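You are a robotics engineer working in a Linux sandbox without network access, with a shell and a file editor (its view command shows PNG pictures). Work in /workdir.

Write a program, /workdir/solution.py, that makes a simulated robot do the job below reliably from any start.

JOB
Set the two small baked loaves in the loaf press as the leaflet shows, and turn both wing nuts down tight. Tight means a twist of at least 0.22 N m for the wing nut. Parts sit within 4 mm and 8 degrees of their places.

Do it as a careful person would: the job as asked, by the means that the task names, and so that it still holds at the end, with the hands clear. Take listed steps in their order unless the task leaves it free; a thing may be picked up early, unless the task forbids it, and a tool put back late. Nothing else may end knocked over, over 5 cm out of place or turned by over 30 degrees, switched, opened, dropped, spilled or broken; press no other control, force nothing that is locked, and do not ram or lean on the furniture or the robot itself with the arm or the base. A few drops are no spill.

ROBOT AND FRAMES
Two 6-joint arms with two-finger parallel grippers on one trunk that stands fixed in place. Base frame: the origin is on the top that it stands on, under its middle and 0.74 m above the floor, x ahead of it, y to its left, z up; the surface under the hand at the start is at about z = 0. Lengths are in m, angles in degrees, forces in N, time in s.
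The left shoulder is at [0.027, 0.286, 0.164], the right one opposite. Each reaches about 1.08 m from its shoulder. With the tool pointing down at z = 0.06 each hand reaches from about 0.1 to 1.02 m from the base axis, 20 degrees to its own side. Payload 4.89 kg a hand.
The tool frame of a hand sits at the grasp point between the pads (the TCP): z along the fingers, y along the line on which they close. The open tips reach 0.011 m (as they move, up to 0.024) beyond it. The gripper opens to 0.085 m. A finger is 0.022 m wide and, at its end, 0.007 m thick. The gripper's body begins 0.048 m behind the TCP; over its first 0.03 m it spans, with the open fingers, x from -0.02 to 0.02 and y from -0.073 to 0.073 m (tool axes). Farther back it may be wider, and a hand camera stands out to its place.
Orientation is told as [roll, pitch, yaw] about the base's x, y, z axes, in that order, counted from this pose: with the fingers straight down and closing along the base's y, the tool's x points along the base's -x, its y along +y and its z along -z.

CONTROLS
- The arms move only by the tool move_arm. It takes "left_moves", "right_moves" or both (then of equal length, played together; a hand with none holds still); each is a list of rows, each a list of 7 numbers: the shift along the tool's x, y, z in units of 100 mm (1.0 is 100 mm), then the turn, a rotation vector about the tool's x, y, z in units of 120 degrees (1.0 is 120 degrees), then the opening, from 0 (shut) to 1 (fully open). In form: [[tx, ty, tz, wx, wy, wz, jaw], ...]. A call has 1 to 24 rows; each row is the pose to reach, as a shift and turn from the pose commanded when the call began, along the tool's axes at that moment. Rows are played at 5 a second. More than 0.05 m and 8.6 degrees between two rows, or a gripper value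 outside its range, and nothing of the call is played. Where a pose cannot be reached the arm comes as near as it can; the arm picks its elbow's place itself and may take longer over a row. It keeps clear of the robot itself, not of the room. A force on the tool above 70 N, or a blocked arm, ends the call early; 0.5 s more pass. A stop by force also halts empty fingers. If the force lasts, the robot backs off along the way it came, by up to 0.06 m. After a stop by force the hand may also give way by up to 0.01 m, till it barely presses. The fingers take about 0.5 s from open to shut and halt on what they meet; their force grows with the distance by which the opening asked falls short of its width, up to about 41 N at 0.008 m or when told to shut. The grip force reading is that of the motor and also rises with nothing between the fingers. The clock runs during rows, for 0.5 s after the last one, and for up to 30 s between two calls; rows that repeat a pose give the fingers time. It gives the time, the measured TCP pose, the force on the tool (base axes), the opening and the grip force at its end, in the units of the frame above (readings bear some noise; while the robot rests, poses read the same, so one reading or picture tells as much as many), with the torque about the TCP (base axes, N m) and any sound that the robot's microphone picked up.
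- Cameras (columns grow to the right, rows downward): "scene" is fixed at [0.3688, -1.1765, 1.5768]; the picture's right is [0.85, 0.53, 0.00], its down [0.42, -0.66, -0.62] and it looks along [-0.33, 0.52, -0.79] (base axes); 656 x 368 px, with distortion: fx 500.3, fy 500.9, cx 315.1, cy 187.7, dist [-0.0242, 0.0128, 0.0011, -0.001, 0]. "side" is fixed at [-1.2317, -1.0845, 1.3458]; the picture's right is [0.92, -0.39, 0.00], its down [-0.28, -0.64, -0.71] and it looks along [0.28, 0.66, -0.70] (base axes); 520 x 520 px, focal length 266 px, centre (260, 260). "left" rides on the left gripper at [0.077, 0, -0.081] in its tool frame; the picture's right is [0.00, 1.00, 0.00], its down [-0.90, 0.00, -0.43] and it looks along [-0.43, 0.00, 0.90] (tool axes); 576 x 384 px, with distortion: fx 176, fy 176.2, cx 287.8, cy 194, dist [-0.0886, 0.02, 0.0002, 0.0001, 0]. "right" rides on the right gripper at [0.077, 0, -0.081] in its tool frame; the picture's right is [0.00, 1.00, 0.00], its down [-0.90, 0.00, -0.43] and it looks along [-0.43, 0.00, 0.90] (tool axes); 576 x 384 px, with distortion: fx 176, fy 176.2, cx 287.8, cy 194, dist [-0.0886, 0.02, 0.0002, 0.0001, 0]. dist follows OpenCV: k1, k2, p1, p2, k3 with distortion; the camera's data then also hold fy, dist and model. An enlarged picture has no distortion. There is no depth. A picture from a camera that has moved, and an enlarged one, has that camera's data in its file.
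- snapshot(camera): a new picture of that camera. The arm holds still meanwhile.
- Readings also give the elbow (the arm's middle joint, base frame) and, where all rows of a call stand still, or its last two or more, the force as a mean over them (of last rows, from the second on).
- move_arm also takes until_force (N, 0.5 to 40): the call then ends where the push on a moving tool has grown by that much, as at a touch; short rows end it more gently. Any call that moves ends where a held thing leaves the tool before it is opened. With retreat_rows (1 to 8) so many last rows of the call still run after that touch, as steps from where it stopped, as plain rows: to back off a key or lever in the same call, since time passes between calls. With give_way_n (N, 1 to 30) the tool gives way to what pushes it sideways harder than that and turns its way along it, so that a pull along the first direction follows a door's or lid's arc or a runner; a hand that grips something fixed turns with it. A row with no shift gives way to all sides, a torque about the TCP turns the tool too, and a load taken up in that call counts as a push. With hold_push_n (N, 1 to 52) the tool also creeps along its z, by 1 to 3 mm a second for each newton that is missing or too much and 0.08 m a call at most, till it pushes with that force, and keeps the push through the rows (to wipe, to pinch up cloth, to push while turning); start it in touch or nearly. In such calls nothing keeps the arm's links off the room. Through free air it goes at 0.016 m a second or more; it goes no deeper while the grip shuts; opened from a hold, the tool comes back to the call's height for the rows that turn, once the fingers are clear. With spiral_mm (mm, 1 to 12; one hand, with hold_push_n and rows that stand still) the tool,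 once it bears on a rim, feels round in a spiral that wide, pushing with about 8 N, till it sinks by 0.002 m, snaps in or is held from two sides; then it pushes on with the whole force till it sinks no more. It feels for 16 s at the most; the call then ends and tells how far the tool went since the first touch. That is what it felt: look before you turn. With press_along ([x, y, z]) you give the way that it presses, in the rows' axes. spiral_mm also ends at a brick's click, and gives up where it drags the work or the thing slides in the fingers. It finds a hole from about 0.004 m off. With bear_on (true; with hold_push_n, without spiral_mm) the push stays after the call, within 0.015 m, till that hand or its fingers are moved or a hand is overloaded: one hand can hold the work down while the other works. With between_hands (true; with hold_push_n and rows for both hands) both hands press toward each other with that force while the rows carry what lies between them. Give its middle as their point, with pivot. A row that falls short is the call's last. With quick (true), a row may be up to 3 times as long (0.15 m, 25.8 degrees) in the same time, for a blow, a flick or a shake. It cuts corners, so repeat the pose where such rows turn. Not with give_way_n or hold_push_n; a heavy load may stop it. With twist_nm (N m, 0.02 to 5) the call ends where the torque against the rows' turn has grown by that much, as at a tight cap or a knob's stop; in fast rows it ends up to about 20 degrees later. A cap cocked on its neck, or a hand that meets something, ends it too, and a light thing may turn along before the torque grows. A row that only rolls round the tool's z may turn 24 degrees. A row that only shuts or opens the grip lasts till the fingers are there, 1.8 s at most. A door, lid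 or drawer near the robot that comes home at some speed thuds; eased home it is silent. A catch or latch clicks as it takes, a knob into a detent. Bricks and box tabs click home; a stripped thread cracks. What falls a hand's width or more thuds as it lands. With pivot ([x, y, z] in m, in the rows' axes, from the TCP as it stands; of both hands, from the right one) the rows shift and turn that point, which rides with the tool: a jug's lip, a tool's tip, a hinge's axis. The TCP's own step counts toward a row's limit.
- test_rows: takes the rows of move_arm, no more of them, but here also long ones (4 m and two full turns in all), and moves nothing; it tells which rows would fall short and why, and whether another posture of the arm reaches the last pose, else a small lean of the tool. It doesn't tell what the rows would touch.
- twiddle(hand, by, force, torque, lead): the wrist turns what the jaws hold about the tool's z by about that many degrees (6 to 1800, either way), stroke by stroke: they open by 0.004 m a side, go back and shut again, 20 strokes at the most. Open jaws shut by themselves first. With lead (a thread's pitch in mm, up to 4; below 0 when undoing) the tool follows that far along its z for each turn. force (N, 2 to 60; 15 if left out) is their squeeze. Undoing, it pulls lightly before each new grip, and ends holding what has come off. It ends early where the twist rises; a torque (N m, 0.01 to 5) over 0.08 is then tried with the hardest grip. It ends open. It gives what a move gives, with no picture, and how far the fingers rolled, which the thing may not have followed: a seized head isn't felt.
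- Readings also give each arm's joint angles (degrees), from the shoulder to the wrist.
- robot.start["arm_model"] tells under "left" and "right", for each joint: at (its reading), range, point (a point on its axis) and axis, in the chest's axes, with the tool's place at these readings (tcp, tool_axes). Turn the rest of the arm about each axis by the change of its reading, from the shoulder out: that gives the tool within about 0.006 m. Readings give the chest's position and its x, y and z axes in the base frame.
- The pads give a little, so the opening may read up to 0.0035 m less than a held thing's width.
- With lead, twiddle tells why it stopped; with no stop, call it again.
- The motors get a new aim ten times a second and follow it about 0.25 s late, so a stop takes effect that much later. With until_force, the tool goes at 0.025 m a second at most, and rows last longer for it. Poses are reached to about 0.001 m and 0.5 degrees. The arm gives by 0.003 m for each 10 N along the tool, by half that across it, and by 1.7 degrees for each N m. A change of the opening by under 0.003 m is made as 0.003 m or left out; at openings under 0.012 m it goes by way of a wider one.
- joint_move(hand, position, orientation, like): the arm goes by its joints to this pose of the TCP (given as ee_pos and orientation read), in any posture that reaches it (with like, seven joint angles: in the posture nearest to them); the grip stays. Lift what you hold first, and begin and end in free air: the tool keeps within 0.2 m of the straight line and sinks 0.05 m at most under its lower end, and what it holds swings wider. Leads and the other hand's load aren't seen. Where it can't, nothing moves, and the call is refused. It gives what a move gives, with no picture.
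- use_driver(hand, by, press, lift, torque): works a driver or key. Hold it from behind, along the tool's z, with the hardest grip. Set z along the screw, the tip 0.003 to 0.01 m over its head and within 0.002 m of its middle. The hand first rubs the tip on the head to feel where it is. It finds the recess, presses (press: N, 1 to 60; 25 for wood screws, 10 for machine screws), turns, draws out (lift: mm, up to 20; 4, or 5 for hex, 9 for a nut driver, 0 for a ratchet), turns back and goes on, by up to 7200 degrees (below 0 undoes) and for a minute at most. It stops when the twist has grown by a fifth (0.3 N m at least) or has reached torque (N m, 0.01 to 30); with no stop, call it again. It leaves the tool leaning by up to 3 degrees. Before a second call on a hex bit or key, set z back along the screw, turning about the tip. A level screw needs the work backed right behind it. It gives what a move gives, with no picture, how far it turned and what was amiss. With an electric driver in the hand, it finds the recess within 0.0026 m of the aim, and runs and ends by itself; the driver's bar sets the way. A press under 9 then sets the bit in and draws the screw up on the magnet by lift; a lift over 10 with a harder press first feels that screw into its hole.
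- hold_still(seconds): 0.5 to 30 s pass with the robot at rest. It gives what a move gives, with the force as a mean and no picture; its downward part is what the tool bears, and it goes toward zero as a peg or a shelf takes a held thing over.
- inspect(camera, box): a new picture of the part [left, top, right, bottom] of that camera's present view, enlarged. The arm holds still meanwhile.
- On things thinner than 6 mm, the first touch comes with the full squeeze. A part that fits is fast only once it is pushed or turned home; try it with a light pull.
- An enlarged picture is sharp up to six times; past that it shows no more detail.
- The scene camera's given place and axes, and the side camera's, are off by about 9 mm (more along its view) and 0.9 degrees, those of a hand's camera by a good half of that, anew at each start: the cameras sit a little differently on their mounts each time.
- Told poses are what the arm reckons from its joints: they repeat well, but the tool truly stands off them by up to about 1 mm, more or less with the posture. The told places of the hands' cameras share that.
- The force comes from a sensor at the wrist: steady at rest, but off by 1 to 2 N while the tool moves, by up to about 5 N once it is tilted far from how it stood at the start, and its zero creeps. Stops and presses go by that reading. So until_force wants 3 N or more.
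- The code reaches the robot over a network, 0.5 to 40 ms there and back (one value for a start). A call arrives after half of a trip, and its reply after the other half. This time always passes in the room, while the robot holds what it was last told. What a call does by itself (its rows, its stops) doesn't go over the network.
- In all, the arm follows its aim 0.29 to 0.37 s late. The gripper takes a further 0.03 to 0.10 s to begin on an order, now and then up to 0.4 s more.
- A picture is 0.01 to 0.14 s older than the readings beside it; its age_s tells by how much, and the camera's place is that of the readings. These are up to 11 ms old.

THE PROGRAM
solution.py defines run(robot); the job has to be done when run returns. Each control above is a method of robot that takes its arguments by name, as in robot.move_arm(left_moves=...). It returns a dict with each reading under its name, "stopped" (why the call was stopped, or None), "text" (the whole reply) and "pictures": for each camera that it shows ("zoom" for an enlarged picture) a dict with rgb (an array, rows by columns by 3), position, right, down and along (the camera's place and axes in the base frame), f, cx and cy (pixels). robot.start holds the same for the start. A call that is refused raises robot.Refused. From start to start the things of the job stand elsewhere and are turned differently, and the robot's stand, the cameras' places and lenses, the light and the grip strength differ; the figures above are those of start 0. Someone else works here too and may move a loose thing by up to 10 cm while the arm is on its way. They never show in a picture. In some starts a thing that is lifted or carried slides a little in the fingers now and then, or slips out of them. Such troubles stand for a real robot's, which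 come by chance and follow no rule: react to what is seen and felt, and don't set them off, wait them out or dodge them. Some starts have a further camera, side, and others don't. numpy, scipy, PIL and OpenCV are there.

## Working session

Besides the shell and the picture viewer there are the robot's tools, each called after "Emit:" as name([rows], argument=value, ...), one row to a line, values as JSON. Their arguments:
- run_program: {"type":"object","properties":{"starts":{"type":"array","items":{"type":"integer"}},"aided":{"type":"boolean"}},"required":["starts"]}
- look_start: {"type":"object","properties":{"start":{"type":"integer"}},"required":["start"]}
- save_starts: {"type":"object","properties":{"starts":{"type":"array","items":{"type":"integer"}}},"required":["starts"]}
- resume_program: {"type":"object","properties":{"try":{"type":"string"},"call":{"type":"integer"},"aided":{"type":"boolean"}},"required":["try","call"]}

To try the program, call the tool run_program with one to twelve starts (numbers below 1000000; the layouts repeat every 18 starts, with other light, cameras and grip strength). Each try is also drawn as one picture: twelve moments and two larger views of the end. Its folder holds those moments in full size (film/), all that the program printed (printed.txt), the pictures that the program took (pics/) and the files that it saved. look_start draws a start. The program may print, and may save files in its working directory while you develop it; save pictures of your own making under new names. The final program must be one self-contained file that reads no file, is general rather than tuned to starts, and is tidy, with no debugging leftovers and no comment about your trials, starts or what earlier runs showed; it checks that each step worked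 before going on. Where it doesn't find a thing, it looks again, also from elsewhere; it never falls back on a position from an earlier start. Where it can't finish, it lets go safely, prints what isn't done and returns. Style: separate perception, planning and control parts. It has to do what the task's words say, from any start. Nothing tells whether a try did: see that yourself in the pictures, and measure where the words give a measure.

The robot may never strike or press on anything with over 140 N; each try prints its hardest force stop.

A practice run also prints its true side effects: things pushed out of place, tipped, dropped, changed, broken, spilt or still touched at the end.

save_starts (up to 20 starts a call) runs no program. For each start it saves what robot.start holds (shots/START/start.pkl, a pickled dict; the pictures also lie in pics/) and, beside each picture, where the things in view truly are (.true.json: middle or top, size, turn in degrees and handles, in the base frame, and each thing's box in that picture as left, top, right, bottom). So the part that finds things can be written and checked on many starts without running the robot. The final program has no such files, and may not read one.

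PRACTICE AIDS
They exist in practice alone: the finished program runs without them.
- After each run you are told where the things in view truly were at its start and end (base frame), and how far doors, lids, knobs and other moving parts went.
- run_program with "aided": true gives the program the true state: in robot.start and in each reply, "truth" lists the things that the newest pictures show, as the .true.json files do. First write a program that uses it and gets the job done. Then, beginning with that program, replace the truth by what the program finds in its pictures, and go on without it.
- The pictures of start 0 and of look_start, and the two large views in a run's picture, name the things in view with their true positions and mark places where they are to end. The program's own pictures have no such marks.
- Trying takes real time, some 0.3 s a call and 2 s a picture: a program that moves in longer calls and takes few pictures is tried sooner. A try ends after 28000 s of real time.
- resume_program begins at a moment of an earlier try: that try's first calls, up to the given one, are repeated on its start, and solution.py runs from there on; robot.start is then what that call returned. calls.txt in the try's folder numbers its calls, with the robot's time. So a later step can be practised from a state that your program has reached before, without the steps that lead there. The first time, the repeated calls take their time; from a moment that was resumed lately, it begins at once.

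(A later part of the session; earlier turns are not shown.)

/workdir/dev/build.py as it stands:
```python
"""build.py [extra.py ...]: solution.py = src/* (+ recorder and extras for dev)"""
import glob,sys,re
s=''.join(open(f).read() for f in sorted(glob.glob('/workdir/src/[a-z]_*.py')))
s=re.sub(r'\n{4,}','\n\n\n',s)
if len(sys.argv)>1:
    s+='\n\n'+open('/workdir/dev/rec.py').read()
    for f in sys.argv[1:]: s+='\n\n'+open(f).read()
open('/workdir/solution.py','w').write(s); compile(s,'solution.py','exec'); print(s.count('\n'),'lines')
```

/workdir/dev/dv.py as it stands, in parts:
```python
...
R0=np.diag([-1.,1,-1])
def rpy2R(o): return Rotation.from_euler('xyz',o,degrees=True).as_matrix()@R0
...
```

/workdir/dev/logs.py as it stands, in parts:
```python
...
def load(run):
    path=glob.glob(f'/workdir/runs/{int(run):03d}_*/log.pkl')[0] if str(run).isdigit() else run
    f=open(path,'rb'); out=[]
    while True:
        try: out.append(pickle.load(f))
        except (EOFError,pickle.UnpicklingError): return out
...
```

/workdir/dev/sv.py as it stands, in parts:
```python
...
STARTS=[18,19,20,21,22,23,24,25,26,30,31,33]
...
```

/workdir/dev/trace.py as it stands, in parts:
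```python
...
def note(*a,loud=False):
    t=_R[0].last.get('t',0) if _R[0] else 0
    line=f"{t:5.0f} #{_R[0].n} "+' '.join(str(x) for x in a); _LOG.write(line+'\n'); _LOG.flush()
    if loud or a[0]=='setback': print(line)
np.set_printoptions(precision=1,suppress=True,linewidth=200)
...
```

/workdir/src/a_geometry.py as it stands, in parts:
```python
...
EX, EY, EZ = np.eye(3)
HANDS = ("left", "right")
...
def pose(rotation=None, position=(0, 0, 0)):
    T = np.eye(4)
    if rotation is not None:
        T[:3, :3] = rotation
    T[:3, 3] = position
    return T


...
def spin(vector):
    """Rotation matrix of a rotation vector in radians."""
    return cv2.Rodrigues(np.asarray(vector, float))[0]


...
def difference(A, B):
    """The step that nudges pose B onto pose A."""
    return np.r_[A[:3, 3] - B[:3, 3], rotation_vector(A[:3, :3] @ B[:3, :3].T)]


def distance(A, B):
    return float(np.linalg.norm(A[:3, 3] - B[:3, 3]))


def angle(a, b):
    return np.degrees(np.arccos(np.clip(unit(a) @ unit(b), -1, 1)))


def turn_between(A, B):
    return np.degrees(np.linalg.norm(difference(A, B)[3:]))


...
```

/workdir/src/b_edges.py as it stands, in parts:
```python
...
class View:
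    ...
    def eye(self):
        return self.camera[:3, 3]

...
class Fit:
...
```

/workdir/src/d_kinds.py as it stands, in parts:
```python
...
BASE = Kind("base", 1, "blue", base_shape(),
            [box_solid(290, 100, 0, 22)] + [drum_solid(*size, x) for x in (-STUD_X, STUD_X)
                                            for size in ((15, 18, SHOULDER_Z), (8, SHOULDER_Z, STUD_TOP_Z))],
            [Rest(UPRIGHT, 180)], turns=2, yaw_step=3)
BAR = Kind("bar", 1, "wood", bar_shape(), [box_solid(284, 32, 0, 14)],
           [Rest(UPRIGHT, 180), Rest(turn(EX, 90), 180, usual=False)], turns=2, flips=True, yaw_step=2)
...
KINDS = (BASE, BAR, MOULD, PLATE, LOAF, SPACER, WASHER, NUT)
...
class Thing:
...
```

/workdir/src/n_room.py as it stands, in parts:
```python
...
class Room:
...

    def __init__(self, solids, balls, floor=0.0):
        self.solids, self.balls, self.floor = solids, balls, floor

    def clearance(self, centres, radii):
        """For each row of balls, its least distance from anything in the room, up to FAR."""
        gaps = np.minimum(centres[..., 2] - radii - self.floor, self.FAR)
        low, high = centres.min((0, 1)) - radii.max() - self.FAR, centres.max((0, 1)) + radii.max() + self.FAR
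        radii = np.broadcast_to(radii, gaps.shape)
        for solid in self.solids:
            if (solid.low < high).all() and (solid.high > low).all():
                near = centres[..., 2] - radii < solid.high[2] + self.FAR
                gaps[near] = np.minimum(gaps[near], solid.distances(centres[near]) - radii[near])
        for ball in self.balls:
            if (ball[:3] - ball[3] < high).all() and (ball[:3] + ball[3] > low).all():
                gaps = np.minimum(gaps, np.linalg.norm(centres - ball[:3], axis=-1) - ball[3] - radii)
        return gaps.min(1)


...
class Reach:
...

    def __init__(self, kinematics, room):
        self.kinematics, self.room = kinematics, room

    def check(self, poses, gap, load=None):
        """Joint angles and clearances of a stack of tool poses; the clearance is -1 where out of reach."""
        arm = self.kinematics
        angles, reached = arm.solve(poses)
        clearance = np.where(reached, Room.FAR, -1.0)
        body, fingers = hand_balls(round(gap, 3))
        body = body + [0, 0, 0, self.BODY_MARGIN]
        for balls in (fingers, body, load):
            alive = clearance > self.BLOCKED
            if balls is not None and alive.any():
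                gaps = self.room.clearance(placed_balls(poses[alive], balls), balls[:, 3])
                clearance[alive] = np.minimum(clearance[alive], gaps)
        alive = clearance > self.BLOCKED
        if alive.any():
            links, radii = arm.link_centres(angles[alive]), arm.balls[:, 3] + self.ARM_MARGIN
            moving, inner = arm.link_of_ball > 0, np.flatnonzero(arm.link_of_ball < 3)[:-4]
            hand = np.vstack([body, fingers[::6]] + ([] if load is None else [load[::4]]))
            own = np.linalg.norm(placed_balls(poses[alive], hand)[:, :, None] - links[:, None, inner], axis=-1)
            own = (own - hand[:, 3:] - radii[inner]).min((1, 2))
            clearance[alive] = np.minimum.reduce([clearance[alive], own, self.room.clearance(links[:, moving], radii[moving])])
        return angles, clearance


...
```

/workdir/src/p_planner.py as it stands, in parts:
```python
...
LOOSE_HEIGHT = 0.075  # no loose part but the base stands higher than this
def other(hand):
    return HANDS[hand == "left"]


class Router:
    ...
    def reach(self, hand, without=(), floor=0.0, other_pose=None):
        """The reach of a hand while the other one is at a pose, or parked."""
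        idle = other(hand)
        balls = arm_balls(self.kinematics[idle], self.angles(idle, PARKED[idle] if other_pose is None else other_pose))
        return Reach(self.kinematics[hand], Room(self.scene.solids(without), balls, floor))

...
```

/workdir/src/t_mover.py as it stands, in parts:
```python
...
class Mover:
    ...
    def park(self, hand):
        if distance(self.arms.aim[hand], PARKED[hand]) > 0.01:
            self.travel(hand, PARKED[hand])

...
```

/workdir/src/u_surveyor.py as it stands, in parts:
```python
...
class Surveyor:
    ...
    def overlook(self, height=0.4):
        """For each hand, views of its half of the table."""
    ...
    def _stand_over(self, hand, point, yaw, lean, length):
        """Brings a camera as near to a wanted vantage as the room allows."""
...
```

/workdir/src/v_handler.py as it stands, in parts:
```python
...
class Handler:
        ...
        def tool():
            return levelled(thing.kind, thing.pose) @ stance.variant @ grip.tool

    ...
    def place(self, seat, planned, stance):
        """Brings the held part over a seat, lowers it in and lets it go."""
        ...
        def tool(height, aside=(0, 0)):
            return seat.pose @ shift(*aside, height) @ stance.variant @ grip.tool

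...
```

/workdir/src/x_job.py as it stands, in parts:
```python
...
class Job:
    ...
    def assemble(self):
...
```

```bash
    return f"err{(m-c['centre'])*1e3} yaw{(heading(T[:3,0])-c['yaw']+90)%180-90 if kind.turns==2 else 0:.1f} tilt{tilt:.1f}/{c['tilt']}"
def wrap(cls,name,before=None,after=None):
    f=getattr(cls,name)
    def g(self,*a,**k):
        if before: before(self,*a,**k)
        r=f(self,*a,**k)
        if after: after(self,r,*a,**k)
        return r
    setattr(cls,name,g)
_FITS=open('fits.pkl','wb')
def _fitted(s,r,thing,views,guess,reach,hold):
    who=sys._getframe(2).f_code.co_name; v=views[0]
    pickle.dump(dict(n=_R[0].n-1,who=who,kind=thing.kind.name,guess=guess,pose=r.pose,score=r.score,seen=r.seen,reach=reach,hold=hold,cam=v.camera,tool=v.tool,f=v.f,centre=v.centre,green=v.green,nviews=len(views),things=[(t.kind.name,t.pose,t is thing) for t in s.things],leaflet=s.leaflet,board=s.board),_FITS); _FITS.flush()
    if not(who=='_measure_hold' and reach>3*MM): note('  fit',who,thing.kind.name,f'{r.score:.2f} seen{r.seen:.2f} d',difference(r.pose,guess)*np.r_[[1e3]*3,[57.3]*3],true_err(thing.kind,r.pose))
wrap(Scene,'fitted',after=_fitted)
wrap(Handler,'pick',before=lambda s,t:note('PICK',t.thing.kind.name,t.hand,t.thing.middle*1e3,f'cost {t.grip.cost:.1f}+{t.pick.cost:.1f}+{t.place.cost:.1f} tilt {angle(t.pick.tool[:3,2],-EZ):.0f}/{angle(t.place.tool[:3,2],-EZ):.0f}'),
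     after=lambda s,r,t:note('  held gap',round(s.arms.gap(s.hand)*1e3,1),'N',s.arms.squeeze(s.hand),'F',s.arms.force(s.hand)))
wrap(Handler,'_measure_hold',before=lambda s,v:setattr(s,'_b',s.in_hand),after=lambda s,r,v:note('  in hand d',difference(s.in_hand,s._b)*np.r_[[1e3]*3,[57.3]*3]))
wrap(Mover,'feel',before=lambda s,h,*a:setattr(s,'_f',s.arms.force(h)),after=lambda s,r,h,T,*a:note('  feel',r,'left',(s.arms.pose(h)-T)[:3,3]*1e3,'dF',s.arms.force(h)-s._f))
wrap(Surveyor,'search',before=lambda s,k,p:note('SEARCH',k.name,p,loud=True),after=lambda s,r,k,p:note('  found',s.scene.things[-1].middle*1e3,true_err(k,s.scene.things[-1].pose),loud=True))
wrap(Surveyor,'survey',after=lambda s,r,h:note('SURVEYED',[k.name for k in KINDS if len(s.scene.of_kind(k))<k.count],[(s.cameras[h].mount-s.cameras[h].told_mount)[:3,3]*1e3 for h in HANDS]))
_cm=calibrated_mount
def calibrated_mount(*a):
    r=_cm(*a); note('  cal',(r[0]-a[0])[:3,3]*1e3,round(r[1],2)); return r
def guarded(main):
    def run(robot):
        t0=time.time(); _R[0]=robot=Recorder(robot)
        try: main(robot)
        except Exception: traceback.print_exc(limit=-4,file=sys.stdout)
        note('END real',round(time.time()-t0),loud=True)
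    return run
EOF
cat > dev/rec.py <<'EOF'
class Recorder:
    """dev only: logs every call and reply to log.pkl (pictures as PNG bytes)"""
    def __init__(s,robot):
        s._r=robot; s.start=robot.start; s.Refused=robot.Refused; s.f=open('log.pkl','wb'); s.tag=None; s.n=0; s.truth=[]; s.last={}
        s._put('start',{},robot.start)
    def _put(s,name,kw,r):
        import pickle,cv2
        q={k:v for k,v in r.items() if k!='pictures'}
        if r.get('pictures'): s.truth=r.get('truth') or []
        if 't' in r: s.last=q
        q['pictures']={c:{**{k:v for k,v in p.items() if k!='rgb'},'png':cv2.imencode('.png',p['rgb'])[1].tobytes()} for c,p in r.get('pictures',{}).items()}
        pickle.dump(dict(name=name,kw=kw,reply=q,tag=s.tag,n=s.n),s.f); s.f.flush(); s.n+=1
    def __getattr__(s,name):
        def call(**kw):
            r=getattr(s._r,name)(**kw); s._put(name,kw,r); return r
        return call
EOF
cat > dev/e7.py <<'EOF'
@guarded
def run(robot):
    job=Job(robot); job.assemble()
    arms=job.arms
    S=Screwing(job.handler,job.nut_seats[0]); hand=S.hand; up=EZ
    job.mover.park(other(hand)); arms.opening[hand]=S.OPENING
    job.mover.travel(hand,moved(S.tool(S.wings()),0.035*up))
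    view=job.handler.refit(hand,S.nut); job.handler._measure_host(S.seat,view)
    a=S.wings(); job.mover.travel(hand,moved(S.tool(a),0.035*up)); job.mover.feel(hand,S.tool(a),6,5*MM); arms.rest(); z=S.twist()
    for k in range(18):
        arms.set_jaws(hand,0); f=arms.force(hand)
        if k<2: st=S.stroke(a,180,12,hold_push_n=5)
        else:
            S.height-=0.625*MM; st=S.stroke(a,180,15 if k<8 else 6,twist_nm=0.12)
        note('stroke',k,round(a),st and st[:30],'tw',round(S.twist()-z,3),'F',f,arms.force(hand),'z',round(arms.pose(hand)[2,3]*1e3,1),'gap',round(arms.gap(hand)*1e3,1))
        if st: break
        if k==1: S.height-=(360-a)/360*S.PITCH
        arms.set_jaws(hand,S.OPENING); S.stroke(180,0,20); a=0
    for k in range(14):
        arms.play({hand:[arms.aim[hand]@turn(EZ,1.5)]}); arms.rest()
        note('tighten',round(heading(arms.pose(hand)[:3,0]),1),round(heading(arms.aim[hand][:3,0]),1),'tw',round(S.twist()-z,3),arms.force(hand),'gap',round(arms.gap(hand)*1e3,1),arms.reading.get('sound'))
        if abs(S.twist()-z)>0.45: break
    job.surveyor.look(hand,around(NUT,S.nut.pose,0.04)); note([t for t in robot.truth if 'base' in t['name']])
    arms.set_jaws(hand,S.OPENING); job.mover.slide(hand,0.06*EZ); job.surveyor.look(hand,around(NUT,S.nut.pose,0.04))
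EOF
python3 dev/build.py dev/trace.py dev/e7.py
```

```text
2102 lines
```

Emit:
run_program(starts=[7,6,0], aided=true)

```text
start 7: the program ran to its end; ended at 0 s after 0 calls; force stops 0; side effects: none; picture: runs/009_start7/film.png
truly, at the start (base frame, m): press base middle [0.195, -0.005, 0.08], turned -90.0 degrees; press bar middle [0.297, -0.005, 0.019], turned -90.0 degrees; press mould middle [0.406, 0.327, 0.039], turned 90.0 degrees; small baked loaf middle [0.35, -0.326, 0.032], turned 64.0 degrees; pressing plate middle [0.373, -0.16, 0.027], turned -90.0 degrees; wooden spacer middle [0.152, 0.334, 0.027], turned -136.0 degrees; black washer middle [0.37, 0.135, 0.022], turned -90.0 degrees; press mould middle [0.258, 0.228, 0.039], turned -66.0 degrees; small baked loaf middle [0.145, -0.243, 0.032], turned 137.0 degrees; pressing plate middle [0.462, -0.289, 0.021], turned -144.0 degrees; wooden spacer middle [0.093, 0.092, 0.02], turned -85.0 degrees; black washer middle [0.37, 0.08, 0.022], turned -90.0 degrees; wing nut middle [0.37, 0.015, 0.023], turned -90.0 degrees; wing nut middle [0.37, -0.061, 0.023], turned -90.0 degrees; loaf press leaflet middle [0.525, -0.005, 0.133], turned -90.0 degrees; green board middle [0.265, -0.005, 0.013], turned -90.0 degrees
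truly, at the end (base frame, m): press base middle [0.195, -0.005, 0.08], turned -90.0 degrees; press bar middle [0.297, -0.005, 0.019], turned -90.0 degrees; press mould middle [0.406, 0.327, 0.039], turned 90.0 degrees; small baked loaf middle [0.35, -0.326, 0.032], turned 64.0 degrees; pressing plate middle [0.373, -0.16, 0.027], turned -90.0 degrees; wooden spacer middle [0.152, 0.334, 0.027], turned -136.0 degrees; black washer middle [0.37, 0.135, 0.022], turned -90.0 degrees; press mould middle [0.258, 0.228, 0.039], turned -66.0 degrees; small baked loaf middle [0.145, -0.243, 0.032], turned 137.0 degrees; pressing plate middle [0.462, -0.289, 0.021], turned -144.0 degrees; wooden spacer middle [0.093, 0.092, 0.02], turned -85.0 degrees; black washer middle [0.37, 0.08, 0.022], turned -90.0 degrees; wing nut middle [0.37, 0.015, 0.023], turned -90.0 degrees; wing nut middle [0.37, -0.061, 0.023], turned -90.0 degrees; loaf press leaflet middle [0.525, -0.005, 0.133], turned -90.0 degrees; green board middle [0.265, -0.005, 0.013], turned -90.0 degrees
    0 #1 setback finding the parts the left hand finds no free way
    0 #1 setback finding the parts the left hand finds no free way
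    0 #1 setback finding the parts the left hand finds no free way
    0 #1 setback finding the parts the left hand finds no free way
    0 #1 setback finding the parts the left hand finds no free way
    0 #1 setback finding the parts the left hand finds no free way
    0 #1 setback finding the parts the left hand finds no free way
    0 #1 setback finding the parts the left hand finds no free way
Traceback (most recent call last):
  File "solution.py", line 2051, in g
    r=f(self,*a,**k)
  File "solution.py", line 1605, in survey
    by_hand = self.overlook(height)
  File "solution.py", line 1599, in overlook
    self.mover.travel(hand, shift(x, y, height) @ turn(EZ, -90 * self.SIDES[hand]) @ DOWN)
    ~~~~~~~~~~~~~~~~~^^^^^^^^^^^^^^^^^^^^^^^^^^^^^^^^^^^^^^^^^^^^^^^^^^^^^^^^^^^^^^^^^^^^^
  File "solution.py", line 1546, in travel
    raise Setback(f"the {hand} hand finds no free way")
<run_path>.Setback: the left hand finds no free way

The above exception was the direct cause of the following exception:

Traceback (most recent call last):
  File "solution.py", line 2073, in run
    try: main(robot)
         ~~~~^^^^^^^
  File "solution.py", line 2081, in run
    job=Job(robot); job.assemble()
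                    ~~~~~~~~~~~~^^
  File "solution.py", line 2002, in assemble
    self.persist("finding the parts", lambda: self.surveyor.survey(next(heights)), lambda: self.scene.of_kind(BASE))
    ~~~~~~~~~~~~^^^^^^^^^^^^^^^^^^^^^^^^^^^^^^^^^^^^^^^^^^^^^^^^^^^^^^^^^^^^^^^^^^^^^^^^^^^^^^^^^^^^^^^^^^^^^^^^^^^^
  File "solution.py", line 1956, in persist
    raise Unfinished(f"{name}: {setback}") from setback
<run_path>.Unfinished: finding the parts: the left hand finds no free way
    0 #1 END real 3

start 6: the program ran to its end; ended at 0 s after 0 calls; force stops 0; side effects: none; picture: runs/009_start6/film.png
truly, at the start (base frame, m): press base middle [0.295, 0.045, 0.08], turned -90.0 degrees; press bar middle [0.397, 0.045, 0.019], turned -90.0 degrees; press mould middle [0.47, 0.332, 0.039], turned 148.0 degrees; small baked loaf middle [0.38, -0.195, 0.032], turned -87.0 degrees; pressing plate middle [0.473, -0.11, 0.027], turned -90.0 degrees; wooden spacer middle [0.191, 0.239, 0.02], turned 174.0 degrees; black washer middle [0.47, 0.185, 0.022], turned -90.0 degrees; press mould middle [0.34, 0.332, 0.039], turned 142.0 degrees; small baked loaf middle [0.241, -0.162, 0.032], turned -149.0 degrees; pressing plate middle [0.542, -0.252, 0.023], turned -40.0 degrees; wooden spacer middle [0.172, 0.324, 0.015], turned -92.0 degrees; black washer middle [0.47, 0.13, 0.022], turned -90.0 degrees; wing nut middle [0.458, 0.045, 0.02], turned 28.0 degrees; wing nut middle [0.336, 0.244, 0.02], turned 164.0 degrees; loaf press leaflet middle [0.625, 0.045, 0.133], turned -90.0 degrees; green board middle [0.365, 0.045, 0.013], turned -90.0 degrees
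truly, at the end (base frame, m): press base middle [0.295, 0.045, 0.08], turned -90.0 degrees; press bar middle [0.397, 0.045, 0.019], turned -90.0 degrees; press mould middle [0.47, 0.332, 0.039], turned 148.0 degrees; small baked loaf middle [0.38, -0.195, 0.032], turned -87.0 degrees; pressing plate middle [0.473, -0.11, 0.027], turned -90.0 degrees; wooden spacer middle [0.191, 0.239, 0.02], turned 174.0 degrees; black washer middle [0.47, 0.185, 0.022], turned -90.0 degrees; press mould middle [0.34, 0.332, 0.039], turned 142.0 degrees; small baked loaf middle [0.241, -0.162, 0.032], turned -149.0 degrees; pressing plate middle [0.542, -0.252, 0.023], turned -40.0 degrees; wooden spacer middle [0.172, 0.324, 0.015], turned -92.0 degrees; black washer middle [0.47, 0.13, 0.022], turned -90.0 degrees; wing nut middle [0.458, 0.045, 0.02], turned 28.0 degrees; wing nut middle [0.336, 0.244, 0.02], turned 164.0 degrees; loaf press leaflet middle [0.625, 0.045, 0.133], turned -90.0 degrees; green board middle [0.365, 0.045, 0.013], turned -90.0 degrees
    0 #1 setback finding the parts the left hand finds no free way
    0 #1 setback finding the parts the left hand finds no free way
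    0 #1 setback finding the parts the left hand finds no free way
    0 #1 setback finding the parts the left hand finds no free way
    0 #1 setback finding the parts the left hand finds no free way
    0 #1 setback finding the parts the left hand finds no free way
    0 #1 setback finding the parts the left hand finds no free way
    0 #1 setback finding the parts the left hand finds no free way
Traceback (most recent call last):
  File "solution.py", line 2051, in g
    r=f(self,*a,**k)
  File "solution.py", line 1605, in survey
    by_hand = self.overlook(height)
  File "solution.py", line 1599, in overlook
    self.mover.travel(hand, shift(x, y, height) @ turn(EZ, -90 * self.SIDES[hand]) @ DOWN)
    ~~~~~~~~~~~~~~~~~^^^^^^^^^^^^^^^^^^^^^^^^^^^^^^^^^^^^^^^^^^^^^^^^^^^^^^^^^^^^^^^^^^^^^
  File "solution.py", line 1546, in travel
    raise Setback(f"the {hand} hand finds no free way")
<run_path>.Setback: the left hand finds no free way

The above exception was the direct cause of the following exception:

Traceback (most recent call last):
  File "solution.py", line 2073, in run
    try: main(robot)
         ~~~~^^^^^^^
  File "solution.py", line 2081, in run
    job=Job(robot); job.assemble()
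                    ~~~~~~~~~~~~^^
  File "solution.py", line 2002, in assemble
    self.persist("finding the parts", lambda: self.surveyor.survey(next(heights)), lambda: self.scene.of_kind(BASE))
    ~~~~~~~~~~~~^^^^^^^^^^^^^^^^^^^^^^^^^^^^^^^^^^^^^^^^^^^^^^^^^^^^^^^^^^^^^^^^^^^^^^^^^^^^^^^^^^^^^^^^^^^^^^^^^^^^
  File "solution.py", line 1956, in persist
    raise Unfinished(f"{name}: {setback}") from setback
<run_path>.Unfinished: finding the parts: the left hand finds no free way
    0 #1 END real 2

start 0: the program ran to its end; ended at 0 s after 0 calls; force stops 0; side effects: none; picture: runs/009_start0/film.png
truly, at the start (base frame, m): press base middle [0.202, 0.012, 0.078], turned -99.0 degrees; press bar middle [0.397, 0.045, 0.019], turned -90.0 degrees; press mould middle [0.463, 0.392, 0.038], turned -85.0 degrees; small baked loaf middle [0.38, -0.195, 0.032], turned -87.0 degrees; pressing plate middle [0.461, -0.141, 0.027], turned -105.0 degrees; wooden spacer middle [0.215, 0.211, 0.027], turned 89.0 degrees; black washer middle [0.47, 0.185, 0.022], turned -90.0 degrees; press mould middle [0.401, 0.278, 0.039], turned 160.0 degrees; small baked loaf middle [0.272, -0.256, 0.032], turned 41.0 degrees; pressing plate middle [0.441, -0.301, 0.025], turned -53.0 degrees; wooden spacer middle [0.237, 0.354, 0.027], turned 123.0 degrees; black washer middle [0.47, 0.13, 0.022], turned -90.0 degrees; wing nut middle [0.47, 0.065, 0.023], turned -90.0 degrees; wing nut middle [0.439, 0.044, 0.02], turned -88.0 degrees; loaf press leaflet middle [0.626, 0.037, 0.133], turned -90.0 degrees; green board middle [0.365, 0.045, 0.013], turned -90.0 degrees
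truly, at the end (base frame, m): press base middle [0.202, 0.012, 0.078], turned -99.0 degrees; press bar middle [0.397, 0.045, 0.019], turned -90.0 degrees; press mould middle [0.463, 0.392, 0.038], turned -85.0 degrees; small baked loaf middle [0.38, -0.195, 0.032], turned -87.0 degrees; pressing plate middle [0.461, -0.141, 0.027], turned -105.0 degrees; wooden spacer middle [0.215, 0.211, 0.027], turned 89.0 degrees; black washer middle [0.47, 0.185, 0.022], turned -90.0 degrees; press mould middle [0.401, 0.278, 0.039], turned 160.0 degrees; small baked loaf middle [0.272, -0.256, 0.032], turned 41.0 degrees; pressing plate middle [0.441, -0.301, 0.025], turned -53.0 degrees; wooden spacer middle [0.237, 0.354, 0.027], turned 123.0 degrees; black washer middle [0.47, 0.13, 0.022], turned -90.0 degrees; wing nut middle [0.47, 0.065, 0.023], turned -90.0 degrees; wing nut middle [0.439, 0.044, 0.02], turned -88.0 degrees; loaf press leaflet middle [0.626, 0.037, 0.133], turned -90.0 degrees; green board middle [0.365, 0.045, 0.013], turned -90.0 degrees
    0 #1 setback finding the parts the left hand finds no free way
    0 #1 setback finding the parts the left hand finds no free way
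    0 #1 setback finding the parts the left hand finds no free way
    0 #1 setback finding the parts the left hand finds no free way
    0 #1 setback finding the parts the left hand finds no free way
    0 #1 setback finding the parts the left hand finds no free way
    0 #1 setback finding the parts the left hand finds no free way
    0 #1 setback finding the parts the left hand finds no free way
Traceback (most recent call last):
  File "solution.py", line 2051, in g
    r=f(self,*a,**k)
  File "solution.py", line 1605, in survey
    by_hand = self.overlook(height)
  File "solution.py", line 1599, in overlook
    self.mover.travel(hand, shift(x, y, height) @ turn(EZ, -90 * self.SIDES[hand]) @ DOWN)
    ~~~~~~~~~~~~~~~~~^^^^^^^^^^^^^^^^^^^^^^^^^^^^^^^^^^^^^^^^^^^^^^^^^^^^^^^^^^^^^^^^^^^^^
  File "solution.py", line 1546, in travel
    raise Setback(f"the {hand} hand finds no free way")
<run_path>.Setback: the left hand finds no free way

The above exception was the direct cause of the following exception:

Traceback (most recent call last):
  File "solution.py", line 2073, in run
    try: main(robot)
         ~~~~^^^^^^^
  File "solution.py", line 2081, in run
    job=Job(robot); job.assemble()
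                    ~~~~~~~~~~~~^^
  File "solution.py", line 2002, in assemble
    self.persist("finding the parts", lambda: self.surveyor.survey(next(heights)), lambda: self.scene.of_kind(BASE))
    ~~~~~~~~~~~~^^^^^^^^^^^^^^^^^^^^^^^^^^^^^^^^^^^^^^^^^^^^^^^^^^^^^^^^^^^^^^^^^^^^^^^^^^^^^^^^^^^^^^^^^^^^^^^^^^^^
  File "solution.py", line 1956, in persist
    raise Unfinished(f"{name}: {setback}") from setback
<run_path>.Unfinished: finding the parts: the left hand finds no free way
    0 #1 END real 2
```

```bash
cd /workdir && cat > dev/ed.py <<'EOF'
def sub(p,*pairs):
    p=p if p.startswith('/') else '/workdir/'+p
    s=open(p).read()
    for a,b in pairs:
        assert a in s,(p,a)
        s=s.replace(a,b)
    open(p,'w').write(s)
def between(p,a,b,new):
    p=p if p.startswith('/') else '/workdir/'+p
    s=open(p).read(); i=s.index(a); j=s.index(b,i+1) if b else len(s); open(p,'w').write(s[:i]+new+s[j:])
EOF
python3 - <<'EOF'
exec(open('/workdir/dev/ed.py').read())
sub('src/n_room.py',('''    def __init__(self, solids, balls, floor=0.0):
        self.solids, self.balls, self.floor = solids, balls, floor
''','''    def __init__(self, solids, balls):
        self.solids, self.balls = solids, balls
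'''),("def clearance(self, centres, radii):","def clearance(self, centres, radii, floor=0.0):"),("- self.floor,","- floor,"),
("def __init__(self, kinematics, room):\n        self.kinematics, self.room = kinematics, room","def __init__(self, kinematics, room, floor):\n        self.kinematics, self.room = kinematics, room\n        self.floor = floor  # the height that the hand and its load have to stay above"),
("balls), balls[:, 3])","balls), balls[:, 3], self.floor)"))
sub('src/p_planner.py',("balls, floor))","balls), floor)"))
sub('dev/trace.py',("traceback.print_exc(limit=-4,file=sys.stdout)","traceback.print_exc(file=_LOG); print(traceback.format_exc(limit=-1,chain=False)[-300:])"),("if loud or a[0]=='setback': print(line)","if loud: print(line)"))
EOF
cat > dev/mock.py <<'EOF'
"""mock.py STARTS: runs the job's logic and planning on a kinematic stand-in (no pictures)"""
exec(open('/workdir/dev/sv.py').read())
import pickle,sys,traceback
SC=pickle.load(open('/workdir/dev/scenes.pkl','rb')); KN={k.name:k for k in KINDS}
class Mock:
    def __init__(s,n):
        s.start=pickle.load(open(f'/workdir/shots/{n%18}/start.pkl','rb')); s.r={k:v for k,v in s.start.items() if k!='pictures'}; s.r['stopped']=None; s.rows=0; s.calls=0
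        s.T={h:pose(rpy2R(s.r[h+'_orientation']),s.r[h+'_ee_pos']) for h in HANDS}; s.width=0; s.tw=0
    def move_arm(s,**k):
        s.calls+=1
        for h in HANDS:
            R=k.get(h+'_moves')
            if R:
                assert 1<=len(R)<=24; R=np.array(R); s.rows+=len(R); prev=np.eye(4)
                for r in R:
                    T=pose(spin(np.radians(r[3:6]*120)),r[:3]*.1); roll=np.abs(r[3:5]).max()<1e-3
                    assert distance(T,prev)<=0.05 and turn_between(T,prev)<=(24 if roll else 8.6),(distance(T,prev),turn_between(T,prev)); prev=T
                s.T[h]=s.T[h]@T; s.r[h+'_ee_pos']=s.T[h][:3,3].tolist(); s.r[h+'_orientation']=Rotation.from_matrix(s.T[h][:3,:3]@R0).as_euler('xyz',degrees=True).tolist()
                s.r[h+'_finger_gap']=max(R[-1,6]*.085,s.width if R[-1,6]==0 else 0)
        return dict(s.r)
    def hold_still(s,seconds): s.calls+=1; return dict(s.r)
def note(*a,**k):
    if a[0]=='setback': print('   ',*a)
def mock_job(n,scene=None):
    m=Mock(n); job=Job(m); S=scene or SC[n]
    class V:
        def __init__(s,h): s.tool=job.arms.pose(h)
    job.surveyor.look=lambda h,*a,**k:V(h)
    job.scene.fitted=lambda thing,views,guess,reach,hold:Fit(guess,0.7,1)
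    def survey(height):
        job.surveyor.overlook(height); job.scene.board,job.scene.leaflet=S['board'],S['leaf']; job.mover.floor=.16
        things=[Thing(KN[k],T) for k,T in S['things']]; bar=[t for t in things if t.kind is BAR][0]
        for h in reversed(HANDS):
            job.mover.park(other(h))
            for yaw,lean in job.surveyor.CALIBRATION_SIGHTS: job.surveyor._stand_over(h,bar.middle,job.surveyor.SIDES[h]*yaw,lean,.26)
        job.scene.things=things; job.mover.floor=LOOSE_HEIGHT
    job.surveyor.survey=survey
    pick=job.handler.pick; job.line=''
    def p(t):
        m.width=t.grip.width; job.line+=f' {t.thing.kind.name[:3]}:{t.hand[0]}'+(f'({t.cost:.1f},{angle(t.pick.tool[:3,2],-EZ):.0f}/{angle(t.place.tool[:3,2],-EZ):.0f})' if t.cost>1.2 else '')+('*' if t.seat.host is None else '')
        if t.thing.kind is BASE: job.line+=f'[{difference(t.seat.pose@t.place.variant,t.thing.pose)[:2].round(3)} {min(turn_between(t.seat.pose@v,t.thing.pose) for v in t.seat.variants):.0f}]'
        pick(t)
    job.handler.pick=p
    return m,job
if __name__=='__main__':
  for n in map(int,sys.argv[1:]):
    m,job=mock_job(n); t0=time.time()
    try:
        job.assemble()
    except Unfinished as e: print('   UNFINISHED',e)
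    except Exception: traceback.print_exc(limit=-3)
    print(n,job.line,'| rows',m.rows,'calls',m.calls,'cpu',round(time.time()-t0),flush=True)
EOF
(python3 dev/mock.py 18 19 20 21 22 23 > /tmp/a.txt 2>&1 &  python3 dev/mock.py 24 25 26 30 31 33 > /tmp/b.txt 2>&1; wait); cat /tmp/a.txt /tmp/b.txt | uniq -c | cut -c1-260 | head -60
```

```text
      1 18  bas:l*[[0.036 0.004] 14] mou:l mou:l loa:r loa:r pla:r pla:r spa:l spa:l bar:l was:l was:l win:l win:r(3.7,30/60) | rows 1446 calls 289 cpu 21
      1 19  bas:l*[[0.051 0.004] 84] mou:l mou:l loa:l loa:r pla:r pla:r spa:l spa:l bar:l was:l was:l win:l(3.9,30/60) win:r(3.7,32/60) | rows 1596 calls 294 cpu 23
      1 20  mou:l mou:l loa:r loa:r pla:r pla:r spa:l spa:l bar:l was:l was:l win:l(3.5,30/60) win:l(3.9,30/60) | rows 1412 calls 270 cpu 21
      1 21  bas:l*[[0.047 0.016] 14] mou:l mou:l loa:r loa:r pla:r pla:r spa:l spa:l(3.1,46/45) bar:l was:l was:l win:l(3.9,14/75) win:l(4.0,30/60) | rows 1425 calls 286 cpu 19
      1     setback the wing nuts the left hand finds no free way
      3     setback the wing nuts the right hand finds no free way
      2     setback the wing nuts the left hand finds no free way
      1 22  mou:l mou:l loa:r loa:r pla:r pla:r spa:l spa:l(1.8,22/45) bar:l was:l was:l win:l(3.9,31/60) win:l(6.4,45/45) win:r(6.3,45/45) win:r(6.7,45/45) win:r(6.3,45/45) win:l(6.7,45/45) win:l(6.4,45/45) win:l(6.7,45/45) | rows 1531 calls 294 cpu 20
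      3     setback the spacers the left hand finds no free way
      5     setback the spacers no hand can take a spacer where it lies
      1    UNFINISHED the spacers: no hand can take a spacer where it lies
      1 23  mou:l mou:l loa:r loa:r pla:r pla:r spa:l(2.7,45/45) spa:l | rows 1059 calls 206 cpu 19
      1 24  mou:l mou:l loa:r loa:r pla:r pla:r spa:l spa:l(3.1,46/45) bar:l was:l was:l win:l(3.5,31/60) win:r(3.7,31/60) | rows 1420 calls 274 cpu 20
      1     setback the spacers the left hand finds no free way
      1 25  mou:l mou:l loa:r loa:r pla:r pla:r spa:l spa:l spa:l(1.4,30/30) bar:l was:l was:l win:l win:r | rows 1450 calls 293 cpu 20
      1 26  bas:r*[[0.056 0.002] 23] mou:l mou:l loa:r loa:r pla:r pla:r spa:l spa:l(3.2,46/45) bar:l was:l was:r win:r win:r(3.9,30/60) | rows 1550 calls 296 cpu 22
      1 30  bas:r*[[ 0.048 -0.001] 17] mou:l mou:l loa:r loa:r pla:r pla:r spa:l spa:l bar:l was:l was:l win:l(3.6,29/60) win:l(4.1,30/60) | rows 1576 calls 296 cpu 21
      3     setback the spacers the left hand finds no free way
      1 31  bas:l*[[0.062 0.001] 29] mou:l mou:l loa:r loa:r pla:r pla:r spa:l spa:l(3.1,46/45) spa:l bar:l was:l was:l win:l(3.4,28/60) win:l(3.9,29/60) | rows 1629 calls 316 cpu 23
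      8     setback the wing nuts no hand can take a wing nut where it lies
      1    UNFINISHED the wing nuts: no hand can take a wing nut where it lies
      1 33  bas:l*[[ 0.062 -0.022] 20] mou:l mou:l loa:r loa:r pla:r pla:r spa:l spa:l(3.1,46/45) bar:l was:l was:l win:l(4.0,30/60) | rows 1387 calls 289 cpu 30
```

```bash
cd /workdir && python3 dev/build.py dev/trace.py dev/e7.py
```

```text
2103 lines
```

Emit:
run_program(starts=[6,0,1], aided=true)

```text
start 6: the program ran to its end; ended at 188 s after 116 calls; force stops 0; side effects: pr mould0 is still touched; picture: runs/010_start6/film.png
truly, at the start (base frame, m): press base middle [0.295, 0.045, 0.08], turned -90.0 degrees; press bar middle [0.397, 0.045, 0.019], turned -90.0 degrees; press mould middle [0.47, 0.332, 0.039], turned 148.0 degrees; small baked loaf middle [0.38, -0.195, 0.032], turned -87.0 degrees; pressing plate middle [0.473, -0.11, 0.027], turned -90.0 degrees; wooden spacer middle [0.191, 0.239, 0.02], turned 174.0 degrees; black washer middle [0.47, 0.185, 0.022], turned -90.0 degrees; press mould middle [0.34, 0.332, 0.039], turned 142.0 degrees; small baked loaf middle [0.241, -0.162, 0.032], turned -149.0 degrees; pressing plate middle [0.542, -0.252, 0.023], turned -40.0 degrees; wooden spacer middle [0.172, 0.324, 0.015], turned -92.0 degrees; black washer middle [0.47, 0.13, 0.022], turned -90.0 degrees; wing nut middle [0.458, 0.045, 0.02], turned 28.0 degrees; wing nut middle [0.336, 0.244, 0.02], turned 164.0 degrees; loaf press leaflet middle [0.625, 0.045, 0.133], turned -90.0 degrees; green board middle [0.365, 0.045, 0.013], turned -90.0 degrees
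truly, at the end (base frame, m): press base middle [0.295, 0.045, 0.08], turned -90.0 degrees; press bar middle [0.397, 0.045, 0.019], turned -90.0 degrees; press mould middle [0.292, 0.097, 0.475], turned -29.0 degrees; small baked loaf middle [0.38, -0.195, 0.032], turned -87.0 degrees; pressing plate middle [0.473, -0.11, 0.027], turned -90.0 degrees; wooden spacer middle [0.191, 0.239, 0.02], turned 174.0 degrees; black washer middle [0.47, 0.185, 0.022], turned -90.0 degrees; press mould middle [0.34, 0.332, 0.039], turned 142.0 degrees; small baked loaf middle [0.241, -0.162, 0.032], turned -149.0 degrees; pressing plate middle [0.542, -0.252, 0.023], turned -40.0 degrees; wooden spacer middle [0.172, 0.324, 0.015], turned -92.0 degrees; black washer middle [0.47, 0.13, 0.022], turned -90.0 degrees; wing nut middle [0.458, 0.045, 0.02], turned 28.0 degrees; wing nut middle [0.336, 0.244, 0.02], turned 164.0 degrees
Traceback (most recent call last):
  File "solution.py", line 1957, in persist
    raise Unfinished(f"{name}: {setback}") from setback
<run_path>.Unfinished: the moulds: the left hand finds no free way

  188 #117 END real 132

start 0: the program ran to its end; ended at 177 s after 115 calls; force stops 0; side effects: pr base is still touched; picture: runs/010_start0/film.png
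truly, at the start (base frame, m): press base middle [0.202, 0.012, 0.078], turned -99.0 degrees; press bar middle [0.397, 0.045, 0.019], turned -90.0 degrees; press mould middle [0.463, 0.392, 0.038], turned -85.0 degrees; small baked loaf middle [0.38, -0.195, 0.032], turned -87.0 degrees; pressing plate middle [0.461, -0.141, 0.027], turned -105.0 degrees; wooden spacer middle [0.215, 0.211, 0.027], turned 89.0 degrees; black washer middle [0.47, 0.185, 0.022], turned -90.0 degrees; press mould middle [0.401, 0.278, 0.039], turned 160.0 degrees; small baked loaf middle [0.272, -0.256, 0.032], turned 41.0 degrees; pressing plate middle [0.441, -0.301, 0.025], turned -53.0 degrees; wooden spacer middle [0.237, 0.354, 0.027], turned 123.0 degrees; black washer middle [0.47, 0.13, 0.022], turned -90.0 degrees; wing nut middle [0.47, 0.065, 0.023], turned -90.0 degrees; wing nut middle [0.439, 0.044, 0.02], turned -88.0 degrees; loaf press leaflet middle [0.626, 0.037, 0.133], turned -90.0 degrees; green board middle [0.365, 0.045, 0.013], turned -90.0 degrees
truly, at the end (base frame, m): press base middle [0.244, 0.013, 0.398], turned 136.0 degrees; press bar middle [0.4, 0.043, 0.019], turned -91.0 degrees; press mould middle [0.463, 0.392, 0.038], turned -85.0 degrees; small baked loaf middle [0.38, -0.195, 0.032], turned -87.0 degrees; pressing plate middle [0.461, -0.141, 0.027], turned -105.0 degrees; wooden spacer middle [0.215, 0.211, 0.027], turned 89.0 degrees; black washer middle [0.47, 0.185, 0.022], turned -90.0 degrees; press mould middle [0.401, 0.278, 0.039], turned 160.0 degrees; small baked loaf middle [0.272, -0.256, 0.032], turned 41.0 degrees; pressing plate middle [0.441, -0.301, 0.025], turned -53.0 degrees; black washer middle [0.47, 0.13, 0.022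], turned -90.0 degrees; wing nut middle [0.47, 0.065, 0.023], turned -90.0 degrees; wing nut middle [0.439, 0.044, 0.02], turned -88.0 degrees; green board middle [0.365, 0.045, 0.013], turned -90.0 degrees
Traceback (most recent call last):
  File "solution.py", line 1957, in persist
    raise Unfinished(f"{name}: {setback}") from setback
<run_path>.Unfinished: the base: the left hand finds no free way

  177 #116 END real 157

start 1: the program ran to its end; ended at 243 s after 162 calls; force stops 0; side effects: pr mould0 is still touched; picture: runs/010_start1/film.png
truly, at the start (base frame, m): press base middle [0.218, 0.041, 0.078], turned -178.0 degrees; press bar middle [0.397, 0.045, 0.019], turned -90.0 degrees; press mould middle [0.49, 0.323, 0.039], turned -78.0 degrees; small baked loaf middle [0.373, -0.275, 0.032], turned -38.0 degrees; pressing plate middle [0.473, -0.11, 0.027], turned -90.0 degrees; wooden spacer middle [0.309, 0.405, 0.015], turned -107.0 degrees; black washer middle [0.47, 0.185, 0.022], turned -90.0 degrees; press mould middle [0.382, 0.362, 0.039], turned 86.0 degrees; small baked loaf middle [0.182, -0.109, 0.02], turned 94.0 degrees; pressing plate middle [0.492, -0.262, 0.027], turned 144.0 degrees; wooden spacer middle [0.193, 0.347, 0.015], turned 116.0 degrees; black washer middle [0.47, 0.13, 0.022], turned -90.0 degrees; wing nut middle [0.334, -0.165, 0.021], turned 89.0 degrees; wing nut middle [0.378, -0.175, 0.021], turned 34.0 degrees; loaf press leaflet middle [0.625, 0.045, 0.133], turned -90.0 degrees; green board middle [0.365, 0.045, 0.013], turned -90.0 degrees
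truly, at the end (base frame, m): press base middle [0.27, 0.045, 0.08], turned 97.0 degrees; press bar middle [0.397, 0.045, 0.019], turned -90.0 degrees; press mould middle [0.27, -0.009, 0.41], turned 137.0 degrees; small baked loaf middle [0.373, -0.275, 0.032], turned -38.0 degrees; pressing plate middle [0.473, -0.11, 0.027], turned -90.0 degrees; wooden spacer middle [0.309, 0.405, 0.015], turned -107.0 degrees; black washer middle [0.47, 0.185, 0.022], turned -90.0 degrees; press mould middle [0.263, 0.097, 0.057], turned -83.0 degrees; small baked loaf middle [0.182, -0.109, 0.02], turned 94.0 degrees; pressing plate middle [0.492, -0.262, 0.027], turned 144.0 degrees; wooden spacer middle [0.193, 0.347, 0.015], turned 116.0 degrees; black washer middle [0.47, 0.13, 0.022], turned -90.0 degrees; wing nut middle [0.334, -0.162, 0.02], turned 89.0 degrees; wing nut middle [0.38, -0.173, 0.02], turned 34.0 degrees; green board middle [0.365, 0.045, 0.013], turned -90.0 degrees
Traceback (most recent call last):
  File "solution.py", line 1957, in persist
    raise Unfinished(f"{name}: {setback}") from setback
<run_path>.Unfinished: the moulds: the left hand finds no free way

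  243 #163 END real 173
```

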